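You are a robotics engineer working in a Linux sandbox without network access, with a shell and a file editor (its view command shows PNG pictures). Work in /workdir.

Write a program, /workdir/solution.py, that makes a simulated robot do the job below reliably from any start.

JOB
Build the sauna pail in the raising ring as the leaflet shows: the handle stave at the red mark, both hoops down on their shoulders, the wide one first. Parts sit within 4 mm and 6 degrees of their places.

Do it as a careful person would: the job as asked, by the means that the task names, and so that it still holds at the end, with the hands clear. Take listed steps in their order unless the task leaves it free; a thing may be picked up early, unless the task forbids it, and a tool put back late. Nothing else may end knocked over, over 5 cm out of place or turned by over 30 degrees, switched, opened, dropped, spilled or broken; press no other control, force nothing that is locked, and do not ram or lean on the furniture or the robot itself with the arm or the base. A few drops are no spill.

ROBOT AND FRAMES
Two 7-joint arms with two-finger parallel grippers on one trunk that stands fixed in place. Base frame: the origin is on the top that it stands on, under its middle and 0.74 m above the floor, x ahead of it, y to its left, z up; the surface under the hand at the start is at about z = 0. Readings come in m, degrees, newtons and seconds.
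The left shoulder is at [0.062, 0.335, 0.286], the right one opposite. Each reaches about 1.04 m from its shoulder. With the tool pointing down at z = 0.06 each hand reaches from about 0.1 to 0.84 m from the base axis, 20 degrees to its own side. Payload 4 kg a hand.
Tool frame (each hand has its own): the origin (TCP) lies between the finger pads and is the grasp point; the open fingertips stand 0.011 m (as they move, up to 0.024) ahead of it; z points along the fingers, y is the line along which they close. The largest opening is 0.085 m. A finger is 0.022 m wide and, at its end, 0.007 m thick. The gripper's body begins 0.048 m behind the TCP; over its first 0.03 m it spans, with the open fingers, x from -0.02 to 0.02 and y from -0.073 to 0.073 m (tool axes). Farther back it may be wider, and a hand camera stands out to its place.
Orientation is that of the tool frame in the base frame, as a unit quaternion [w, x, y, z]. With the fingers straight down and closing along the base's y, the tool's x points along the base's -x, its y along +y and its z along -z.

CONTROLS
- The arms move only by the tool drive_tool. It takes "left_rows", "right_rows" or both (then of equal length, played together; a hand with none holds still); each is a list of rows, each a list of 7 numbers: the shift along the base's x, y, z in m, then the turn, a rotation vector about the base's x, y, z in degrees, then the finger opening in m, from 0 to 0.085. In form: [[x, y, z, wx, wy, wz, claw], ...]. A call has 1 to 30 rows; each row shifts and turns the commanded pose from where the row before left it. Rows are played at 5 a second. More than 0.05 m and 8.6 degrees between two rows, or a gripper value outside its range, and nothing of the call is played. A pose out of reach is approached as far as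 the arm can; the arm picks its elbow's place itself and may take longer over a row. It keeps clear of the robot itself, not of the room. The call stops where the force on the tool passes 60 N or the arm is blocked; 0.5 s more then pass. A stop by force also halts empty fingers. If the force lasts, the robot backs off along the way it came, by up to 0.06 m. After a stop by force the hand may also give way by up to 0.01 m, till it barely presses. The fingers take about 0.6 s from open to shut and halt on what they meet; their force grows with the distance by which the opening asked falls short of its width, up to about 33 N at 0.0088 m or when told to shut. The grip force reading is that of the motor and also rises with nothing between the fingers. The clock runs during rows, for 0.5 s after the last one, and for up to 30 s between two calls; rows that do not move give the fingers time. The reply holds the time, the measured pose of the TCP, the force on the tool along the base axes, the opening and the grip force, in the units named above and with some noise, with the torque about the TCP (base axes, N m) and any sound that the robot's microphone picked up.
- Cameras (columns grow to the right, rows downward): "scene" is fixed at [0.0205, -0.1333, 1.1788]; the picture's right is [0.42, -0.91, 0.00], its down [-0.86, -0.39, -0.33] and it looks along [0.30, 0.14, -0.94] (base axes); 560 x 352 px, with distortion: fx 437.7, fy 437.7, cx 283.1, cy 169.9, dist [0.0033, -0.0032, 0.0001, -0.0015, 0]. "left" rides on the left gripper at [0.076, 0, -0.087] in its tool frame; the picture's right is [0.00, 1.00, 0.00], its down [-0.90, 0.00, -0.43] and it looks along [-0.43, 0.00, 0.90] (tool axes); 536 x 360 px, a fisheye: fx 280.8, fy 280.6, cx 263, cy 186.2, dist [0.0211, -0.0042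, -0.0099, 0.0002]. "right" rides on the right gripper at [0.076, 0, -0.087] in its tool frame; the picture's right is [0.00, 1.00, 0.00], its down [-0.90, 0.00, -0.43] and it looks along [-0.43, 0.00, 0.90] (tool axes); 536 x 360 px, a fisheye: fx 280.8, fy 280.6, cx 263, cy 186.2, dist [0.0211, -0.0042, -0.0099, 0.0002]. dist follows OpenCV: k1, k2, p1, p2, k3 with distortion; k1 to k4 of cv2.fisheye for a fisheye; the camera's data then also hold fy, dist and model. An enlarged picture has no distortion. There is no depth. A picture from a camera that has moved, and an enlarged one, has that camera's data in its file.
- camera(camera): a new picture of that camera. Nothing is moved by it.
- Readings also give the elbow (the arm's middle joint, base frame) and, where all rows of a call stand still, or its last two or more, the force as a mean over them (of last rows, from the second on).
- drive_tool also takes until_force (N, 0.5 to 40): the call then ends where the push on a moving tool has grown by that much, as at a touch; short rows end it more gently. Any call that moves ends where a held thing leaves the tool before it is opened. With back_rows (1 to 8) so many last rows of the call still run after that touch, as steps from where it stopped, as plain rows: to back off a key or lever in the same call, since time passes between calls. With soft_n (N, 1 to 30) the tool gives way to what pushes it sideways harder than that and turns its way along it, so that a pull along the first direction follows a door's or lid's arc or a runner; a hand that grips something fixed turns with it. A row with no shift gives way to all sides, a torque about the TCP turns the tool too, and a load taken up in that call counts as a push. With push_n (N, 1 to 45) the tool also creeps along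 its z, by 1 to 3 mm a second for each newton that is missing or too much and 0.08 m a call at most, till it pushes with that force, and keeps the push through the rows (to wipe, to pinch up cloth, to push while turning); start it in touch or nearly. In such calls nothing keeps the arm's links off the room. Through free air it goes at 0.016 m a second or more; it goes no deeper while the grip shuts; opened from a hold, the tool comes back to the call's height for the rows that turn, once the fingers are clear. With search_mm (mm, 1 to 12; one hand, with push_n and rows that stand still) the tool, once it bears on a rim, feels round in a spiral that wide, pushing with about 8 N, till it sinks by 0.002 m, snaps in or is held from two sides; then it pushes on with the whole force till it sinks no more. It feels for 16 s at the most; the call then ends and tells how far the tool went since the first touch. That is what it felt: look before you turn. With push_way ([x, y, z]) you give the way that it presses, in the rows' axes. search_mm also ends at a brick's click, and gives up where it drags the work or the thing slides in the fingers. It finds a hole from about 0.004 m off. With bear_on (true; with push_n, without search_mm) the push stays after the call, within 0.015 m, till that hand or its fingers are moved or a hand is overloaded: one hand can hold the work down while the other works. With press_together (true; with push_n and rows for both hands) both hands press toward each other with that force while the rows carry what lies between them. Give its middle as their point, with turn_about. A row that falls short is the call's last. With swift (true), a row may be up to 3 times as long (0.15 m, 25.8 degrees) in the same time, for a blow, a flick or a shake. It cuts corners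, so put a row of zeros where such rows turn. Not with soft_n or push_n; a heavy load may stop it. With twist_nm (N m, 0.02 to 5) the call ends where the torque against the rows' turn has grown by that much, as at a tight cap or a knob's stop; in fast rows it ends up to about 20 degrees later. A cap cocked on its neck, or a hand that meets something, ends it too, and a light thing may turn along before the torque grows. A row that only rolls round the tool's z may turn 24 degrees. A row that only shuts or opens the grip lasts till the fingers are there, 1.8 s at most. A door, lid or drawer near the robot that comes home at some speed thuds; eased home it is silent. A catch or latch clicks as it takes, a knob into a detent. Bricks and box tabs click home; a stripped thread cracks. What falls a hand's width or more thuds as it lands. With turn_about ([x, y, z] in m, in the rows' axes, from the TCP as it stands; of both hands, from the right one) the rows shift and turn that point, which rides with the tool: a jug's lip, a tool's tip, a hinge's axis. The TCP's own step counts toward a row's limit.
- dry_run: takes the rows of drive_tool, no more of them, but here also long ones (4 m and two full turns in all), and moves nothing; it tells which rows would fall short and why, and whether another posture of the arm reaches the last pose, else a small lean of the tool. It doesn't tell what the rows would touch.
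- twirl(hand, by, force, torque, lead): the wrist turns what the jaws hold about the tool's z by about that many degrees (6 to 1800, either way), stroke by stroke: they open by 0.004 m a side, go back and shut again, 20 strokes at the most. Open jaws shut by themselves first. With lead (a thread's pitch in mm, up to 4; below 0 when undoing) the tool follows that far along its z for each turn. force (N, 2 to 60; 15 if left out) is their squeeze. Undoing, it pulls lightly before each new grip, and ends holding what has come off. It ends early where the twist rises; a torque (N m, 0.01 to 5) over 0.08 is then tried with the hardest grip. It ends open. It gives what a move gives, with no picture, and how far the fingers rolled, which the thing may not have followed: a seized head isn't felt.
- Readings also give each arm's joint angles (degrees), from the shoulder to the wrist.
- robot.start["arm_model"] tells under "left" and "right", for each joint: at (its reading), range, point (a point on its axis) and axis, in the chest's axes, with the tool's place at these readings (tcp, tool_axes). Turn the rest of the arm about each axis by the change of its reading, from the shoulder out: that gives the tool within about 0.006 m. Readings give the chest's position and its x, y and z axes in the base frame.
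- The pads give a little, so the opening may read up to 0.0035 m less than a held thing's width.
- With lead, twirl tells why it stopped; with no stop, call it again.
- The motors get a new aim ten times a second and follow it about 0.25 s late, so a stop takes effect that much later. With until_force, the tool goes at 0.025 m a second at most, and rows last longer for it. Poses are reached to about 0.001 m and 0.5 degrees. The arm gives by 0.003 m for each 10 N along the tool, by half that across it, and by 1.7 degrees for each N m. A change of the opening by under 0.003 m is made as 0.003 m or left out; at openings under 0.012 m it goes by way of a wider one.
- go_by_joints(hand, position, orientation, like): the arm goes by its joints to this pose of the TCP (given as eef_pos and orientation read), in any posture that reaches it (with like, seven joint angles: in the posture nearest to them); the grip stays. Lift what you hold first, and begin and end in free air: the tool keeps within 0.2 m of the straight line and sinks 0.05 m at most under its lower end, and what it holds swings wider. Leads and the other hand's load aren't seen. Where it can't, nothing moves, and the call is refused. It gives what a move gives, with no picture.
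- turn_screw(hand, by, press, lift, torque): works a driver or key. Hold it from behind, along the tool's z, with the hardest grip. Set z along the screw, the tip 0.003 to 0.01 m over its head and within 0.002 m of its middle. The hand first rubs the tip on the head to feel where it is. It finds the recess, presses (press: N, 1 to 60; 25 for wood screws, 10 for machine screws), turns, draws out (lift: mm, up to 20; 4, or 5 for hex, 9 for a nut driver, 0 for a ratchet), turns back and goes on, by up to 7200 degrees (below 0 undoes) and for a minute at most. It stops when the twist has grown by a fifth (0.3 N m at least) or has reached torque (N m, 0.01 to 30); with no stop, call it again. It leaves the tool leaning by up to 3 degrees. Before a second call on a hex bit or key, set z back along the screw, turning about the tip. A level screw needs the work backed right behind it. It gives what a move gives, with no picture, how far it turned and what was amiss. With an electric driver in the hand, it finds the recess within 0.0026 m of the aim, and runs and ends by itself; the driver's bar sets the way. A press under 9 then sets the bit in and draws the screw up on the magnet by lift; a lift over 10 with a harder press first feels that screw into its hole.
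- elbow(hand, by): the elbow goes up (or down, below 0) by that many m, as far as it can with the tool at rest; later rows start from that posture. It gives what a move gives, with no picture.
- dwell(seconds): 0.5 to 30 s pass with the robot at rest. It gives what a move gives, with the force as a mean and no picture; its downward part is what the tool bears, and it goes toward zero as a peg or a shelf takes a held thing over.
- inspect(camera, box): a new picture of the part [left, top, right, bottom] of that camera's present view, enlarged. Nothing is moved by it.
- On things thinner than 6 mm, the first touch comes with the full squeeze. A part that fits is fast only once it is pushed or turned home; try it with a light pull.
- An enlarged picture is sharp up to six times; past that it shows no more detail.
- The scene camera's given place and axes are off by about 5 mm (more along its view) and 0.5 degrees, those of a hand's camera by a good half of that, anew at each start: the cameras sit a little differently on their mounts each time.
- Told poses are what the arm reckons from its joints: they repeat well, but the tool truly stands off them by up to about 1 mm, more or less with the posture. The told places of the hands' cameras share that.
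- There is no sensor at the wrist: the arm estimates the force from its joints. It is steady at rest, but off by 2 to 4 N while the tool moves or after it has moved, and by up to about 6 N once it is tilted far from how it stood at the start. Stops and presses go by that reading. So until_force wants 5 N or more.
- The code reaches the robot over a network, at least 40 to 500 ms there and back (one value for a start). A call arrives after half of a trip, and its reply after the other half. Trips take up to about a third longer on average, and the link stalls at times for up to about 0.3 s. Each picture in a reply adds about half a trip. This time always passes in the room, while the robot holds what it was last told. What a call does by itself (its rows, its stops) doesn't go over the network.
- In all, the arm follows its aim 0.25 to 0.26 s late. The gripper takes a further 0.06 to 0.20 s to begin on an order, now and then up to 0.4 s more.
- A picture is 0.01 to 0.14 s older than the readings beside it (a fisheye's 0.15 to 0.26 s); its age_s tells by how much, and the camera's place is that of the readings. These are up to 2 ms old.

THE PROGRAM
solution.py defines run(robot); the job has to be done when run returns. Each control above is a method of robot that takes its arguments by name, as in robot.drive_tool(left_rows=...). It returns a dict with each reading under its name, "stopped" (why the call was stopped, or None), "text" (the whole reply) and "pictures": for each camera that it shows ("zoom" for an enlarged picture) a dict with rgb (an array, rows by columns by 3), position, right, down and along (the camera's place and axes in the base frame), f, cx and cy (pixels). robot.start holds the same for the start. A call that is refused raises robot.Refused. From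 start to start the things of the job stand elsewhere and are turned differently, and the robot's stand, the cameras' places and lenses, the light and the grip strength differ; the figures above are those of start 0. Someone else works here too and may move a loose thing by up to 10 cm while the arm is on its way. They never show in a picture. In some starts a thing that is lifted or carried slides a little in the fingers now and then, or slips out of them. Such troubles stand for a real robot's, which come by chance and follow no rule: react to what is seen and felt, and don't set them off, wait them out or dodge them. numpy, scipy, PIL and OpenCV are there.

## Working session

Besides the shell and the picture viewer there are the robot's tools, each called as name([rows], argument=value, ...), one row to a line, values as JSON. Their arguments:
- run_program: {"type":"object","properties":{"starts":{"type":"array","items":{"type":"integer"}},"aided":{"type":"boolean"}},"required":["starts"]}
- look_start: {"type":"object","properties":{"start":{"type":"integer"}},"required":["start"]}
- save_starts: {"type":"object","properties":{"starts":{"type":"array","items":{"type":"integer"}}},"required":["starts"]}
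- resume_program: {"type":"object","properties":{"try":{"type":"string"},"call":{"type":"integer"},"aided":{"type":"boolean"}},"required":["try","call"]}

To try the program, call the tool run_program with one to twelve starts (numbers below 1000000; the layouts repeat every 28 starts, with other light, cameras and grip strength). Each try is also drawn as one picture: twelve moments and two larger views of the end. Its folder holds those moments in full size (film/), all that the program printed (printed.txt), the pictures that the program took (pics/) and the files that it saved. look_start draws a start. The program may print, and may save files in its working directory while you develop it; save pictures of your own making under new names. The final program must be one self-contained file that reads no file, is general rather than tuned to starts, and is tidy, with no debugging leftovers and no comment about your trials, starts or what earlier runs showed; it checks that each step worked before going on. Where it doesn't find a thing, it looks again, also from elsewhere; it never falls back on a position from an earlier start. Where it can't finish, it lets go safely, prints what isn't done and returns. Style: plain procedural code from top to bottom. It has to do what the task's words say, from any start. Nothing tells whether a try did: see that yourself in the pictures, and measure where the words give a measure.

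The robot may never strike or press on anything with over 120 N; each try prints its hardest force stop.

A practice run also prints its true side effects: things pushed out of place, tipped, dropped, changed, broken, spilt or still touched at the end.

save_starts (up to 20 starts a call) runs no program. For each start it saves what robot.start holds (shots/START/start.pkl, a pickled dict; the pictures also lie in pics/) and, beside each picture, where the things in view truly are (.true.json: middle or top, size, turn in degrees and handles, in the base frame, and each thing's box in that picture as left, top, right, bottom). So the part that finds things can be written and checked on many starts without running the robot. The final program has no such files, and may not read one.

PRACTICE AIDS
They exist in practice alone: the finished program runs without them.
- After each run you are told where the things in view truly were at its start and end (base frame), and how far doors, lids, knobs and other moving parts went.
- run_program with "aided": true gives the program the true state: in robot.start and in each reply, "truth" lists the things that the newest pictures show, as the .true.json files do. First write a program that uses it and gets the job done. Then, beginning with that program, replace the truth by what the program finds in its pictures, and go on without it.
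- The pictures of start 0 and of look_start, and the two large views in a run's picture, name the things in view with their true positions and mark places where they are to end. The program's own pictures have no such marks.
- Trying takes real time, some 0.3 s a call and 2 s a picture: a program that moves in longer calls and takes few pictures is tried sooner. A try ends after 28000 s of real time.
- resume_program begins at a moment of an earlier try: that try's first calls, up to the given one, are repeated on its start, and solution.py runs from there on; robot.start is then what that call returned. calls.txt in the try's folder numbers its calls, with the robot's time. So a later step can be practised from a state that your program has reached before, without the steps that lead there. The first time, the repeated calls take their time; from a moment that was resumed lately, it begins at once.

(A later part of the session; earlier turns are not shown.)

```bash
cd /workdir && wc -l src/*.py && cat src/00_head.py src/10_arms.py src/20_collide.py
```

```text
  118 src/00_head.py
   94 src/10_arms.py
  129 src/20_collide.py
  145 src/30_move.py
  154 src/40_pictures.py
  107 src/50_ring.py
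  144 src/60_shapes.py
  247 src/65_spot.py
  159 src/70_take.py
  205 src/75_seat.py
   49 src/90_run.py
 1551 total
"""Builds the sauna pail in the raising ring.

The hand cameras find the ring, the staves and the hoops. A standing stave is taken by its top;
a lying one is lifted by its edges and passed to the other hand. The staves go into the groove
one after another, starting with the handle stave at the red mark; then the hoops are put on.
All lengths are in metres, and poses are 4 x 4 matrices in the base frame.
"""
import time
from types import SimpleNamespace

import cv2
import numpy as np
from scipy import ndimage
from scipy.optimize import least_squares
from scipy.spatial import ConvexHull
from scipy.spatial.transform import Rotation

HANDS = ("left", "right")
OTHER = {"left": "right", "right": "left"}
SIDE = {"left": 1, "right": -1}
OPEN = 0.085

STAVES = 11
SECTOR = 360.0 / STAVES
LEAN = 4.0                  # of a stave's inner face towards the pail's axis, degrees
HALF_LENGTH = 0.0575        # from a stave's origin to its foot
STAVE_RADIUS = 0.0668       # from the pail's axis to a stave's origin
GROOVE_FLOOR = 0.008
RING_TOP = 0.032
RING_OUTER = 0.101
RACK_TOP = 0.026
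HOOP_WALL = 0.0018
RAIL_TOP = 0.28

S = SimpleNamespace()       # the robot's latest readings and what is known of the table


class Setback(Exception):
    """A step did not work out."""


# ---------------------------------------------------------------- poses

def unit(v):
    v = np.asarray(v, float)
    return v / np.maximum(np.linalg.norm(v, axis=-1, keepdims=True), 1e-12)


def combinations(*choices):
    """Every combination of the choices, as one row for each of them."""
    return np.array(np.meshgrid(*choices, indexing="ij"), float).reshape(len(choices), -1)


def pose(rotation, position):
    rotation, position = np.asarray(rotation, float), np.asarray(position, float)
    T = np.zeros(np.broadcast_shapes(rotation.shape[:-2], position.shape[:-1]) + (4, 4))
    T[..., :3, :3], T[..., :3, 3], T[..., 3, 3] = rotation, position, 1.0
    return T


def shift(x=0.0, y=0.0, z=0.0):
    return pose(np.eye(3), np.stack(np.broadcast_arrays(x, y, z), -1))


def turn(axis, degrees):
    """The turn about the axis "x", "y" or "z"; degrees may be an array."""
    angle = np.radians(degrees)
    i, j = {"x": (1, 2), "y": (2, 0), "z": (0, 1)}[axis]
    T = np.tile(np.eye(4), np.shape(angle) + (1, 1))
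    T[..., i, i] = T[..., j, j] = np.cos(angle)
    T[..., j, i], T[..., i, j] = np.sin(angle), -np.sin(angle)
    return T


def nudge(six):
    """The pose for a shift and a rotation vector in radians."""
    return pose(Rotation.from_rotvec(six[..., 3:]).as_matrix(), six[..., :3])


def inverse(T):
    back = np.swapaxes(T[..., :3, :3], -1, -2)
    return pose(back, -(back @ T[..., :3, 3:])[..., 0])


def placed(T, points):
    return np.asarray(points) @ np.swapaxes(T[..., :3, :3], -1, -2) + (
        T[..., None, :3, 3] if np.ndim(points) > 1 else T[..., :3, 3])


def facing(z, x, position):
    """The pose with this z axis and its x axis as near to x as can be."""
    z = unit(z)
    y = unit(np.cross(z, x))
    return pose(np.stack([np.cross(y, z), y, z], -1), position)


def heading(T):
    """Where a pose's x axis points, in degrees about the vertical."""
    return np.degrees(np.arctan2(T[..., 1, 0], T[..., 0, 0]))


def difference(start, goal):
    """Shift and rotation vector (radians) from one pose to another, along the base's axes."""
    spin = goal[..., :3, :3] @ np.swapaxes(start[..., :3, :3], -1, -2)
    return np.concatenate([goal[..., :3, 3] - start[..., :3, 3],
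                           Rotation.from_matrix(spin).as_rotvec()], -1)


def apart(a, b):
    """Distance and angle in degrees between two poses."""
    d = difference(a, b)
    return np.linalg.norm(d[..., :3], axis=-1), np.degrees(np.linalg.norm(d[..., 3:], axis=-1))


SEATED = shift(STAVE_RADIUS, 0, HALF_LENGTH) @ turn("y", -LEAN)
TURNED_OVER = np.array([np.eye(4), turn("z", 180), turn("x", 180), turn("y", 180)])


# ---------------------------------------------------------------- the arms' kinematics

def arm_model(hand):
    """The arm's joints and tool as they stand with all readings at zero."""
    told = S.robot.start["arm_model"][hand]
    points = np.array(told["point"] + [told["tcp"]]) + S.robot.start["chest position"]
    axes = np.array(told["axis"] + told["tool_axes"])
    for j, angle in enumerate(np.radians(told["at"])):
        back = Rotation.from_rotvec(-angle * unit(axes[j]))
        points[j + 1:] = back.apply(points[j + 1:] - points[j]) + points[j]
        axes[j + 1:] = back.apply(axes[j + 1:])
    axes = np.round(axes)
    return SimpleNamespace(points=points[:7], axes=axes[:7], signs=axes[:7].sum(1),
                           tool=pose(axes[7:].T, points[7]), limits=np.array(told["range"]))


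def links(hand, joints):
    """For postures (n, 7): how each link is displaced from the zero posture (n, 7, 4, 4)."""
    arm = S.arms[hand]
    frames, T = [], np.eye(4)
    for j in range(7):
        step = turn("zy"[j % 2], arm.signs[j] * joints[:, j])
        step[:, :3, 3] = arm.points[j] - step[:, :3, :3] @ arm.points[j]
        T = T @ step
        frames.append(T)
    return np.stack(frames, 1)


def tool_poses(hand, joints):
    return links(hand, joints)[:, 6] @ S.arms[hand].tool


def joint_room(hand, joints):
    """Degrees from the nearest joint limit."""
    limits = S.arms[hand].limits
    return np.minimum(joints - limits[:, 0], limits[:, 1] - joints).min(-1)


def settle(hand, joints, goals):
    """The postures nearest to these that reach the goals, and whether they do."""
    arm = S.arms[hand]
    for _ in range(7):
        frames = links(hand, joints)
        tool = frames[:, 6] @ arm.tool
        error = difference(tool, goals) * [1, 1, 1, 0.3, 0.3, 0.3]
        axes = (frames[..., :3, :3] @ arm.axes[..., None])[..., 0]
        points = (frames[..., :3, :3] @ arm.points[..., None])[..., 0] + frames[..., :3, 3]
        rates = np.concatenate([np.cross(axes, tool[:, None, :3, 3] - points), 0.3 * axes], -1)
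        normal = np.swapaxes(rates, 1, 2) @ rates + 1e-4 * np.eye(6)
        step = (rates @ np.linalg.solve(normal, error[..., None]))[..., 0]
        joints = joints + np.clip(np.degrees(step), -20, 20)
    return joints, np.linalg.norm(error, axis=1) < 0.0005


def euler_pair(R):
    """Both z-y-z angle sets of rotations, in degrees, along a new last but one axis."""
    first = np.degrees(np.stack([np.arctan2(R[..., 1, 2], R[..., 0, 2]),
                                 np.arccos(np.clip(R[..., 2, 2], -1, 1)),
                                 np.arctan2(R[..., 2, 1], -R[..., 2, 0])], -1))
    second = (first * [1, -1, 1] + [360, 180, 360]) % 360 - 180
    return np.stack([first, second], -2)


def postures(hand, goals):
    """Rough postures for tool poses (n, 4, 4): the goal's index, the joints and a strain."""
    arm = S.arms[hand]
    shoulder = np.r_[arm.points[0, :2], arm.points[1, 2]]
    upper, fore = arm.points[3, 2] - arm.points[1, 2], arm.points[5, 2] - arm.points[3, 2]
    line = goals[:, :3, 3] - (arm.tool[2, 3] - arm.points[5, 2]) * goals[:, :3, 2] - shoulder
    span = np.linalg.norm(line, axis=1)
    bend = np.degrees(np.arccos(np.clip((span**2 - upper**2 - fore**2) / (2 * upper * fore), -1, 1)))
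    index = np.flatnonzero((bend > 14) & (bend < arm.limits[3, 1] - 2))
    swivel = np.arange(-180.0, 180.0, 15.0)
    index, swivel = np.repeat(index, len(swivel)), np.tile(swivel, len(index))
    lift = np.degrees(np.arccos((upper**2 + span[index]**2 - fore**2) / (2 * upper * span[index])))
    upper_arm = facing(line[index], [0, 0, -1], [0, 0, 0]) @ turn("z", swivel) @ turn("y", -lift)
    keep = upper_arm[:, 2, 2] > -0.1
    index, upper_arm = index[keep], upper_arm[keep]
    wrist = inverse(upper_arm @ turn("y", bend[index])) @ goals[index] @ inverse(arm.tool)
    joints = np.zeros((len(index), 2, 2, 7))
    joints[..., :3] = euler_pair(upper_arm)[:, :, None]
    joints[..., 3] = bend[index, None, None]
    joints[..., 4:] = euler_pair(wrist)[:, None]
    joints, index = joints.reshape(-1, 7) * arm.signs, np.repeat(index, 4)
    room = joint_room(hand, joints)
    strain = (1.5 * (1 - np.repeat(upper_arm[:, 2, 2], 4)) + np.maximum(0, 22 - room) / 12
              + np.maximum(0, 15 - np.abs(joints[:, 5])) / 15 + 0.4 * (joints[:, 1] < 0))
    return index[room > 2], joints[room > 2], strain[room > 2]


def effort(start, joints):
    return np.linalg.norm((joints - start) * [1.3, 1.3, 1, 1, 0.7, 0.7, 0.5], axis=-1) / 150


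# ---------------------------------------------------------------- clearances
# The robot is a set of balls (x, y, z, radius), the room a set of boxes (pose, half sizes).

def finger_reach(opening):
    """How far the fingertips stand ahead of the TCP."""
    return 0.024 - 0.0572 + np.sqrt(0.0572**2 - (opening / 2 - 0.0056)**2)


def hand_balls(opening):
    """The gripper with its camera, in the tool frame."""
    y, tip = opening / 2, finger_reach(opening)
    finger = [(x, y + 0.0035, tip - back, 0.0036) for x in (-0.0075, 0, 0.0075) for back in (0.0036, 0.01)]
    finger += [(x, y + 0.007, tip - back, 0.007) for x in (-0.0045, 0.0045) for back in (0.014, 0.024, 0.034)]
    finger += [(0, y + 0.022, tip - 0.052, 0.014), (0, y / 2 + 0.043, tip / 2 - 0.066, 0.015),
               (0, 0.056, -0.083, 0.016), (0, y / 2 + 0.014, tip / 2 - 0.072, 0.02),
               (0, 0.03, -0.095, 0.022), (0.06, 0.025, -0.166, 0.029)]
    body = [(0, 0, -0.115, 0.04), (0, 0, -0.15, 0.042), (-0.04, 0, -0.099, 0.021),
            (-0.04, 0, -0.119, 0.021), (0.083, 0, -0.103, 0.025), (0.053, 0, -0.113, 0.013)]
    return np.vstack([finger, np.array(finger) * [1, -1, 1, 1], body])


def arm_balls(hand, frames):
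    """The arm from its foot to its wrist (n, 21, 4)."""
    arm = S.arms[hand]
    height = arm.points[:, 2]
    parts = [(0, 0.04, 0.056), (0, 0.12, 0.052), (0, 0.2, 0.052), (1, height[1], 0.062)]
    parts += [(1, height[1] + z, 0.052) for z in (0.07, 0.13, 0.19)]
    parts += [(2, height[1] + z, 0.052) for z in (0.25, 0.305, 0.36)] + [(2, height[3], 0.062)]
    parts += [(3, height[3] + z, 0.05) for z in (0.06, 0.11, 0.16)]
    parts += [(4, height[3] + z, 0.044) for z in (0.21, 0.26)] + [(4, height[5], 0.052)]
    parts += [(5, height[5] + z, 0.043) for z in (0.04, 0.075, 0.105, 0.135)]
    link, z, radius = np.array(parts).T
    points = np.c_[np.tile(arm.points[0, :2], (len(z), 1)), z, np.ones(len(z))]
    centres = (frames[:, link.astype(int)] @ points[..., None])[..., 0]
    centres[..., 3] = radius
    return centres


def mast_balls():
    up = np.arange(0.03, 1.0, 0.04)
    rod = np.c_[-0.2 * np.maximum(up - 0.11, 0), 0 * up, up, np.where(up < 0.12, 0.05, 0.03)]
    return np.vstack([rod, [(0.06, 0, 0.11, 0.035), (-0.13, 0, 0.92, 0.1)]])


def moved_balls(T, balls):
    centres = placed(T, balls[:, :3])
    return np.concatenate([centres, np.broadcast_to(balls[:, 3:], centres.shape[:-1] + (1,))], -1)


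def box_gap(balls, boxes):
    """The least distance of each set of balls (n, m, 4) from the boxes."""
    gap = np.full(len(balls), 1.0)
    centres = balls[..., :3].reshape(-1, 3)
    low, high = centres.min(0) - 0.11, centres.max(0) + 0.11
    for T, half in boxes:
        extent = np.abs(T[:3, :3]) @ half
        if np.all(T[:3, 3] + extent > low) and np.all(T[:3, 3] - extent < high):
            out = np.abs((centres - T[:3, 3]) @ T[:3, :3]) - half
            deepest = np.maximum(np.maximum(out[:, 0], out[:, 1]), out[:, 2])
            np.maximum(out, 0, out=out)
            distance = np.sqrt(np.einsum("ij,ij->i", out, out)) + np.minimum(deepest, 0)
            gap = np.minimum(gap, (distance.reshape(len(balls), -1) - balls[..., 3]).min(1))
    return gap


def ball_gap(a, b):
    """The least distance between sets of balls (n, m, 4) and (n or none, k, 4)."""
    squared = ((a[..., :3]**2).sum(-1)[..., None] + (b[..., :3]**2).sum(-1)[..., None, :]
               - 2 * a[..., :3] @ np.swapaxes(b[..., :3], -1, -2))
    return (np.sqrt(np.maximum(squared, 0)) - a[..., 3:] - b[..., None, :, 3]).min((-1, -2))


def whole_arm(hand, joints, tool_balls):
    """Balls of the arm and of the tool for postures (n, 7)."""
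    frames = links(hand, joints)
    return arm_balls(hand, frames), moved_balls(frames[:, 6] @ S.arms[hand].tool, tool_balls)


def standing_arm(hand):
    return np.concatenate(whole_arm(hand, S.joints[hand][None], carried_balls(hand)), 1)[0]


def arm_gap(hand, joints, tool_balls, boxes, other, tool_margin=0.0):
    """Clearance of postures from the boxes, the table, the mast, the arm itself and other balls.

    The tool counts as tool_margin farther from the boxes and the table than it is."""
    arm, tool = whole_arm(hand, joints, tool_balls)
    moving = np.concatenate([arm[:, 4:], tool], 1)
    return np.min([box_gap(arm[:, 4:], boxes), (arm[:, 4:, 2] - arm[:, 4:, 3]).min(1),
                   box_gap(tool, boxes) + tool_margin, (tool[..., 2] - tool[..., 3]).min(1) + tool_margin,
                   ball_gap(moving, np.vstack([mast_balls(), other])),
                   ball_gap(moving[:, 12:], arm[:, :8])], 0)


def carried_balls(hand):
    """The gripper and what it holds, in the tool frame."""
    balls, part = hand_balls(S.width[hand]), S.held[hand]
    return balls if part is None else np.vstack([balls, moved_balls(part.grip, part.shape.balls)])


def railings():
    """The railings, their post and the next bench, which bound the work place round the ring."""
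    return [(S.ring @ shift(x, y), np.array(half)) for x, y, half in (
        (0, 0.8, (1, 0.195, RAIL_TOP)), (0.63, 0, (0.2, 1, RAIL_TOP)), (0.57, 0.72, (0.12, 0.12, 2)),
        (0, -0.9, (1, 0.2, RAIL_TOP)))]


def obstacles():
    """What an arm must pass over on its way: a layer as high as a stave, and all that is higher."""
    if not S.leaflet:
        return [(shift(0.5), np.array([1.0, 1.5, RAIL_TOP - 0.01]))]
    return [(shift(0.5), np.array([1.0, 1.5, 0.125]))] + railings() + S.leaflet + boxes_of(S.seated[:1])


def not_staves():
    """Boxes in which no loose stave can be: the leaflet, the pail and the arms' feet."""
    feet = [(shift(*arm.points[0, :2], 0.15), np.array([0.045, 0.045, 0.15])) for arm in S.arms.values()]
    return S.leaflet + boxes_of(S.seated) + feet


def clutter(*ignored):
    """Boxes of all that is on and round the table, but for the ignored parts."""
    ring = [(S.ring @ turn("z", angle), np.array([RING_OUTER - 0.001, 0.021, RING_TOP]))
            for angle in np.arange(0, 180, 22.5)]
    parts = [part for part in S.loose + S.seated + S.hoops + list(S.racks.values())
             if part.pose is not None and not any(part is one for one in (*ignored, *S.held.values()))]
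    return ring + railings() + S.leaflet + boxes_of(parts)
```

```bash
cd /workdir && cat src/30_move.py src/40_pictures.py src/50_ring.py
```

```text
# ---------------------------------------------------------------- moving

def zero_shift(hand, readings):
    """How the errors in the joints' zeros displace the tool from its told pose."""
    true, told = tool_poses(hand, np.array([readings + S.zeros[hand], readings]))
    return true @ inverse(told)


def note(reply):
    """Keeps the readings of a reply; returns why the call was stopped, if it was."""
    S.reply = reply
    for hand in HANDS:
        w, x, y, z = reply[hand + "_orientation"]
        readings = np.array(reply[hand + "_joint angles"], float)
        S.joints[hand] = readings + S.zeros[hand]
        S.tool[hand] = zero_shift(hand, readings) @ pose(Rotation.from_quat([x, y, z, w]).as_matrix(),
                                                         reply[hand + "_eef_pos"])
        S.width[hand] = reply[hand + "_grip_width"]
        S.force[hand] = np.array(reply[hand + "_contact_force"])
    return reply["stopped"]


def drive(hand, goal, step=0.02, **options):
    """Moves the tool along a straight line; returns why it was stopped, if it was."""
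    way = difference(S.tool[hand], goal)
    way[3:] = np.degrees(way[3:])
    count = int(max(np.linalg.norm(way[:3]) / step, np.linalg.norm(way[3:]) / (250 * step))) + 1
    for done in range(0, count, 30):
        rows = [(way / count).tolist() + [S.claw[hand]]] * min(30, count - done)
        stopped = note(S.robot.drive_tool(**{hand + "_rows": rows}, **options))
        if stopped:
            return stopped
    return None


def set_fingers(hand, opening):
    S.claw[hand] = float(opening)
    note(S.robot.drive_tool(**{hand + "_rows": [[0.0] * 6 + [S.claw[hand]]] * 2}))


def joint_path(hand, goal):
    """Postures from the present one to the goal, with free straight lines between them."""
    start, balls = S.joints[hand], carried_balls(hand)
    boxes, other = obstacles(), standing_arm(OTHER[hand])
    ends = arm_gap(hand, np.array([start, goal]), balls, boxes, other, -0.01)

    def free(a, b):
        line = np.linspace(a, b, int(np.abs(b - a).max() / 2.5) + 3)
        wanted = np.minimum(0.012, np.minimum(ends[0] - 0.003 + 0.15 * effort(start, line),
                                              ends[1] - 0.003 + 0.15 * effort(goal, line)))
        return all((arm_gap(hand, line[i::4], balls, boxes, other, -0.01) > wanted[i::4]).all()
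                   for i in range(min(4, len(line))))

    if free(start, goal):
        return [goal]
    limits = S.arms[hand].limits
    routes = [[start]], [[goal]]
    for attempt in range(250):
        side = attempt % 2
        base = start + S.random.random() * (goal - start) + S.random.normal(0, 12 + attempt / 5, 7)
        via = np.clip(base, limits[:, 0] + 6, limits[:, 1] - 6)
        near, far = (min(routes[k], key=lambda route: effort(route[-1], via)) for k in (side, 1 - side))
        if free(near[-1], via):
            routes[side].append(near + [via])
            if free(via, far[-1]):
                path = (near + [via] + far[::-1])[::1 - 2 * side]
                short = [path[0]]
                while len(path) > 1:
                    reach = next(k for k in range(len(path) - 1, 0, -1) if k == 1 or free(path[0], path[k]))
                    path = path[reach:]
                    short.append(path[0])
                return short[1:]
    raise Setback(f"no free way for the {hand} arm")


def swing(hand, goal):
    """Goes straight to a posture, in pieces over which the tool keeps near a straight line."""
    line = tool_poses(hand, np.linspace(S.joints[hand], goal, 13) - S.zeros[hand])
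    track = line[:, :3, 3]
    stray = np.linalg.norm(track - np.linspace(track[0], track[-1], 13), axis=1).max()
    if stray > 0.12 or track[:, 2].min() < min(track[0, 2], track[-1, 2]) - 0.03:
        swing(hand, (S.joints[hand] + goal) / 2)
        swing(hand, goal)
        return
    x, y, z, w = Rotation.from_matrix(line[-1, :3, :3]).as_quat().tolist()
    try:
        reply = S.robot.go_by_joints(hand=hand, position=track[-1].tolist(),
                                     orientation=[w, x, y, z], like=(goal - S.zeros[hand]).tolist())
    except S.robot.Refused as refusal:
        raise Setback(f"the {hand} arm's move was refused: {refusal}")
    stopped = note(reply)
    if stopped:
        raise Setback(f"the {hand} arm was stopped: {stopped}")


def travel(hand, goal):
    if np.abs(goal - S.joints[hand]).max() > 1.0:
        for posture in joint_path(hand, goal):
            swing(hand, posture)


def choose(hand, sequences, costs, balls, boxes, other, tool_margin=0.0, start=None):
    """Picks from sequences of tool poses (n, k, 4, 4) a cheap one that the arm can follow freely.

    Returns its index, its postures (k, 7) and its whole cost, or None."""
    if not len(sequences):
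        return None
    index, joints, strain = postures(hand, sequences[:, -1])
    total = np.asarray(costs)[index] + strain + effort(S.joints[hand] if start is None else start, joints)
    order = np.argsort(total)[:1500]
    for first in range(0, len(order), 100):
        batch = order[first:first + 100]
        posture, good, track = joints[batch], np.ones(len(batch), bool), []
        for k in reversed(range(sequences.shape[1])):
            posture, reached = settle(hand, posture, sequences[index[batch], k])
            good &= reached & (joint_room(hand, posture) > 3)
            if good.any():
                good[good] = arm_gap(hand, posture[good], balls, boxes, other, tool_margin) > 0.015
            track.insert(0, posture)
        if good.any():
            best = np.argmax(good)
            return index[batch[best]], np.array(track)[:, best], total[batch[best]]
    return None


def park(hand):
    """Takes an arm up and out to its own side."""
    if hand not in S.parked:
        poses = shift(0.36, 0.5 * SIDE[hand], 0.45) @ turn("z", np.arange(0.0, 360.0, 30.0)) @ turn("y", 180)
        S.parked[hand] = choose(hand, poses[:, None], np.zeros(12), hand_balls(OPEN), [], mast_balls())[1][0]
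    if np.abs(S.joints[hand] - S.parked[hand]).max() > 10:
        travel(hand, S.parked[hand])


def parked_arm(hand):
    return np.concatenate(whole_arm(hand, S.parked[hand][None], hand_balls(OPEN)), 1)[0]


def feel_to(hand, goal, force=15):
    """Moves the tool gently to where nothing should be in its way."""
    stopped = drive(hand, goal, 0.005, until_force=force)
    if stopped:
        raise Setback(f"the {hand} hand met something on its way: {stopped}")


# ---------------------------------------------------------------- pictures

def camera_pose(raw):
    return facing(raw["along"], raw["right"], raw["position"])


def project(pic, points):
    """Pixel columns and rows of points in the base frame."""
    seen = (points - pic.eye[:3, 3]) @ pic.eye[:3, :3]
    return seen[..., :2] / np.maximum(seen[..., 2:], 1e-3) * pic.f + pic.centre


def sample(image, pixels):
    """The image's values at pixels (..., 2), zero outside of it."""
    flat = pixels.reshape(-1, 2).astype(np.float32)
    padded = np.vstack([flat, np.zeros((-len(flat) % 512, 2), np.float32)]).reshape(-1, 512, 2)
    values = cv2.remap(image, padded, None, cv2.INTER_LINEAR).reshape((-1,) + image.shape[2:])
    return values[:len(flat)].reshape(pixels.shape[:-1] + image.shape[2:])


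def in_view(pic, points):
    """Whether points lie inside of the picture and are not behind the robot."""
    pixels = np.clip(project(pic, points), 0, np.array(pic.robot.shape[::-1]) - 1).astype(int)
    return pic.robot[pixels[..., 1], pixels[..., 0]] > np.linalg.norm(points - pic.eye[:3, 3], axis=-1)


def true_eye(pic):
    return zero_shift(pic.hand, pic.readings) @ pic.told @ S.mount_error[pic.hand]


def develop(hand, raw, readings, balls):
    """A picture with its camera, its colours levelled, and how far off the robot is in each pixel."""
    rgb = cv2.GaussianBlur(raw["rgb"].astype(np.float32), (0, 0), 0.8)
    pic = SimpleNamespace(hand=hand, told=camera_pose(raw), readings=readings, f=raw["f"],
                          centre=np.array([raw["cx"], raw["cy"]]), rgb=rgb / np.percentile(rgb, 80),
                          robot=np.full(rgb.shape[:2], 9.0, np.float32))
    pic.eye = true_eye(pic)
    seen = placed(inverse(pic.eye), balls[:, :3])
    for k in np.argsort(-np.linalg.norm(seen, axis=1)):
        radius, distance = 1.1 * balls[k, 3] + 0.001, np.linalg.norm(seen[k])
        if seen[k, 2] > 1.2 * radius:
            angles = np.arange(0.0, 360.0, 30.0)
            rim = placed(facing(seen[k], [1, 0, 0], seen[k]) @ turn("z", angles), [1.03 * radius, 0, 0])
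            outline = project(pic, placed(pic.eye, rim))
            cv2.fillConvexPoly(pic.robot, np.clip(outline, -9000, 9000).astype(np.int32), float(distance))
    pic.robot[:4] = pic.robot[-4:] = pic.robot[:, :4] = pic.robot[:, -4:] = 0.0
    return pic


def snap(hand, target, radius):
    """An enlarged picture of what lies within a radius of the target."""
    whole = S.robot.start["pictures"][hand]
    seen = placed(inverse(S.tool[hand] @ S.mount[hand]), target)
    off_axis = np.arctan2(np.linalg.norm(seen[:2]), seen[2])
    middle = np.array([whole["cx"], whole["cy"]]) + whole["f"] * off_axis * unit(seen[:2])
    size = np.array(whole["rgb"].shape[1::-1])
    half = min(whole["f"] * np.arctan(radius / np.linalg.norm(seen)), size[1] / 2)
    middle = np.clip(middle, half, size - half)
    time.sleep(0.3)
    reply = S.robot.inspect(camera=hand, box=np.r_[middle - half, middle + half].astype(int).tolist())
    balls = [mast_balls()]
    for side in HANDS:
        balls += [part[0] for part in whole_arm(side, S.joints[side][None], hand_balls(S.width[side]))]
    return develop(hand, reply["pictures"]["zoom"], S.joints[hand] - S.zeros[hand], np.vstack(balls))


def viewpoints(hand, target, directions, distance):
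    """Tool poses (n, 12, 4, 4) that show the target clear of the fingers, from each direction."""
    directions = unit(directions)
    eyes = facing(-directions, [1, 0.01, 0], target + directions * np.reshape(distance, (-1, 1)))
    return eyes[:, None] @ turn("z", np.arange(0.0, 360.0, 30.0)) @ turn("x", -8) @ inverse(S.mount[hand])


def upward(tilt, side):
    """Directions that lean from the vertical by tilt towards a side, in degrees."""
    tilt, side = np.broadcast_arrays(tilt, side)
    return (turn("z", side.ravel()) @ turn("y", tilt.ravel()))[:, :3, 2]


def look(hand, target, directions, distance, radius, costs=0.0):
    """Moves a camera to see the target from the cheapest of the directions; None if it cannot."""
    poses = viewpoints(hand, target, directions, distance)
    costs = np.broadcast_to(np.reshape(costs, (-1, 1)), poses.shape[:2])
    best = choose(hand, poses.reshape(-1, 1, 4, 4), costs.ravel(), carried_balls(hand), obstacles(),
                  standing_arm(OTHER[hand]), -0.01)
    if best is None:
        return None
    travel(hand, best[1][0])
    return snap(hand, target, radius)


def plan_view(pic, height, low, high, cell):
    """The picture as laid onto a level plane (x by y by colour), and where it shows that plane."""
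    x, y = np.meshgrid(np.arange(low[0], high[0], cell), np.arange(low[1], high[1], cell), indexing="ij")
    points = np.stack([x, y, np.full_like(x, height)], -1)
    return sample(pic.rgb, project(pic, points)), in_view(pic, points)


def find_edges(pic, points, tangents, outward, mix, reach):
    """Seeks, across each point's edge and within reach of it, the steepest fall in colour.

    Where a point's mix of colour channels is all zero, any change of colour counts.
    Returns the pixels found, the edges' normals in the picture and the edges' strengths."""
    pixels = project(pic, points)
    along = unit(project(pic, points + 1e-4 * tangents) - pixels)
    normal = along[:, ::-1] * [1, -1]
    normal *= np.where(((project(pic, points + 1e-4 * outward) - pixels) * normal).sum(1) < 0, -1, 1)[:, None]
    span = max(1.5, reach * pic.f / np.linalg.norm(points.mean(0) - pic.eye[:3, 3]))
    steps = np.arange(-np.ceil(span) - 1.5, np.ceil(span) + 1.6, 0.5)
    line = pixels[:, None] + steps[:, None] * normal[:, None]
    colours = sum(sample(pic.rgb, line + k * along[:, None]) for k in (-1.5, 0, 1.5)) / 3
    fall, steps = colours[:, :-4] - colours[:, 4:], steps[2:-2]
    strength = np.where(mix.any(1)[:, None], (fall * mix[:, None]).sum(-1), np.sqrt((fall**2).mean(-1)))
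    peak = (strength[:, 1:-1] >= strength[:, :-2]) & (strength[:, 1:-1] > strength[:, 2:])
    merit = peak * np.sqrt(np.maximum(strength[:, 1:-1], 0)) * np.exp(-0.5 * (steps[1:-1] / span)**2)
    rows, k = np.arange(len(points)), merit.argmax(1) + 1
    before, at, after = strength[rows, k - 1], strength[rows, k], strength[rows, k + 1]
    offset = steps[k] + 0.25 * np.clip((after - before) / np.maximum(2 * at - before - after, 1e-6), -1, 1)
    return pixels + offset[:, None] * normal, normal, at * (merit.max(1) > 0) * in_view(pic, points)


def misfit(pic, points, found):
    """How far, in metres, the points lie off the edges that were found for them."""
    pixels, normal, _ = found
    distance = np.linalg.norm(points - pic.eye[:3, 3], axis=-1)
    return ((project(pic, points) - pixels) * normal).sum(-1) * distance / pic.f


def behind(eye, points, boxes):
    """Whether boxes hide the points from the eye."""
    hidden = np.zeros(len(points), bool)
    for T, half in boxes:
        origin = (eye - T[:3, 3]) @ T[:3, :3]
        ray = (points - eye) @ T[:3, :3] + 1e-12
        enter, leave = (-np.sign(ray) * half - origin) / ray, (np.sign(ray) * half - origin) / ray
        hidden |= (enter.max(1) < np.minimum(leave.min(1), 0.995)) & (leave.min(1) > 0)
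    return hidden


def polygon_edges(corners, spacing, mix):
    """Points, tangents, outward directions and colour mix along a level anticlockwise polygon."""
    rows = []
    for a, b in zip(corners, np.roll(corners, -1, 0)):
        count = int(np.linalg.norm(b - a) / spacing) + 1
        tangent = unit(b - a)
        rows += [[a + (b - a) * (k + 0.5) / count, tangent, np.cross(tangent, [0, 0, 1]), mix]
                 for k in range(count)]
    return np.array(rows, float)


def circle(radius, z, count, start=0.0):
    return placed(turn("z", start + np.arange(count) * 360.0 / count), [radius, 0, z])


# ---------------------------------------------------------------- the raising ring

def ring_edges():
    """The bottom's rim, the groove's outer rim, the screws and the red mark, which lies along x."""
    grey = np.ones(3) / 3
    parts = [polygon_edges(circle(0.0634 / np.cos(np.pi / STAVES), 0.031, STAVES, SECTOR / 2), 0.004, grey),
             polygon_edges(circle(0.077, 0.031, 60), 0.01, -grey),
             polygon_edges(np.array([(0.0805, 0, 0.0323), (0.0984, -0.013, 0.0323), (0.0984, 0.013, 0.0323)]),
                           0.003, [0.7, -0.7, 0])]
    parts += [polygon_edges(circle(0.0037, 0, 10) + screw, 0.01, [0, 0.5, 0.5])
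              for screw in circle(0.091, RING_TOP, 3, 60)]
    return np.vstack(parts)


def spot_ring(pic):
    """The ring's rough pose: a pale disc within a dark groove, with a red mark beside it."""
    low, cell = np.array([0.0, -0.6]), 0.002
    plan, shown = plan_view(pic, RING_TOP, low, [0.7, 0.6], cell)
    radius = np.hypot(*np.mgrid[-50:51, -50:51]) * cell
    zones = [(radius > a) & (radius < b) for a, b in ((0.045, 0.06), (0.066, 0.075), (0.081, 0.098))]
    blue = np.log(plan[..., 2] + 0.05)
    disc, groove, rim = (cv2.filter2D(blue, -1, zone / zone.sum()) for zone in zones)
    covered = cv2.filter2D(shown.astype(np.float32), -1, zones[2] / zones[2].sum()) > 0.9
    score = np.minimum(disc - rim, 2 * (rim - groove)) * covered
    centre = low + cell * np.array(np.unravel_index(score.argmax(), score.shape))
    colours = sample(pic.rgb, project(pic, circle(0.092, RING_TOP, 360) + np.r_[centre, 0])) + 0.05
    red = ndimage.uniform_filter1d(np.log(colours[:, 0] / colours[:, 1]), 9, mode="wrap")
    if score.max() < 0.3 or red.max() - np.median(red) < 0.25:
        return None
    return shift(*centre) @ turn("z", float(red.argmax()))


def ring_matches(pic, hiders=()):
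    """Points on the ring and their edges in a picture, sought by shifting the ring till they agree."""
    edges, ring = ring_edges(), S.ring
    edges = edges[~behind(pic.eye[:3, 3], placed(ring, edges[:, 0]), hiders)]
    for reach in (0.008, 0.005, 0.003, 0.002, 0.0015):
        points, spin = placed(ring, edges[:, 0]), ring[:3, :3].T
        found = find_edges(pic, points, edges[:, 1] @ spin, edges[:, 2] @ spin, edges[:, 3], reach)
        weights = np.clip(found[2] / 0.08, 0, 1)

        def misfits(v):
            errors = misfit(pic, placed(ring @ shift(*v[:3]) @ turn("z", 600 * v[3]), edges[:, 0]), found)
            return np.r_[softened(errors * weights, reach / 3), v / 10]

        step = least_squares(misfits, np.zeros(4), x_scale=0.001, max_nfev=8).x
        ring = ring @ shift(*step[:3]) @ turn("z", 600 * step[3])
    return edges[:, 0], found, weights


def calibrate(pics):
    """Fits the ring's pose, the joints' zeros and the cameras' mounts to pictures of the ring.

    Returns how far the edges lie off in the end, as the median for the worse camera."""
    rough, matches = S.ring, [ring_matches(pic) for pic in pics]
    spread = np.r_[0.01, 0.01, 0.1, np.tile([0.002, 0.002, 0.004] + [0.004] * 3 + [0.12] * 7, 2)]

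    def misfits(values):
        S.ring = shift(values[0], values[1]) @ rough @ turn("z", np.degrees(values[2]))
        for hand, part in zip(HANDS, values[3:].reshape(2, -1)):
            S.mount_error[hand], S.zeros[hand] = nudge(part[:6]), part[6:]
        for pic in pics:
            pic.eye = true_eye(pic)
        return [misfit(pic, placed(S.ring, points), found) * weights
                for pic, (points, found, weights) in zip(pics, matches)]

    values = np.zeros(len(spread))
    for scale in (0.003, 0.0005):
        values = least_squares(lambda v: np.r_[softened(np.concatenate(misfits(v)), scale), 0.0015 * v / spread],
                               values, x_scale=spread, max_nfev=10).x
    errors = misfits(values)
    note(S.reply)
    return max(np.median([abs(e) for pic, some in zip(pics, errors) if pic.hand == hand for e in some if e])
               for hand in HANDS)


def softened(errors, scale):
    """Errors whose squares grow but slowly beyond the scale."""
    return np.sign(errors) * scale * np.sqrt(np.log1p((errors / scale)**2))


def find_ring():
    """Finds the ring, and with its help how the hand cameras truly sit."""
    for hand, x, y in (("right", 0.28, -0.02), ("left", 0.28, 0.15), ("right", 0.33, -0.2), ("left", 0.4, 0.0)):
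        park(OTHER[hand])
        pic = look(hand, np.array([x, y, 0.0]), upward([0, 15, 15, 15, 15], [0, 0, 90, 180, 270]), 0.56, 0.36)
        S.ring = None if pic is None else spot_ring(pic)
        if S.ring is not None:
            break
    else:
        raise Setback("the raising ring is not to be seen")
    pics, centre = [], placed(S.ring, [0, 0, RING_TOP])
    for hand in (hand, OTHER[hand]):
        park(OTHER[hand])
        for tilt, side, distance, roll in ((5, 0, 0.4, 0), (25, 90 * SIDE[hand], 0.46, 3), (25, 180, 0.46, 6), (20, 0, 0.44, 9), (20, 0, 0.33, 4)):
            poses = viewpoints(hand, centre, upward([[tilt], [tilt / 2]], [side, side - 40, side + 40]), distance)
            costs = np.arange(6)[:, None] * 0.3 + 0.8 * np.abs((np.arange(12) - roll + 6) % 12 - 6)
            best = choose(hand, poses.reshape(-1, 1, 4, 4), costs.ravel(), carried_balls(hand), obstacles(),
                          standing_arm(OTHER[hand]))
            if best is not None:
                travel(hand, best[1][0])
                pics.append(snap(hand, centre, 0.115))
    if calibrate(pics) > 0.0007:
        raise Setback("the raising ring does not look as it should")
    S.ring_pics = pics
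```

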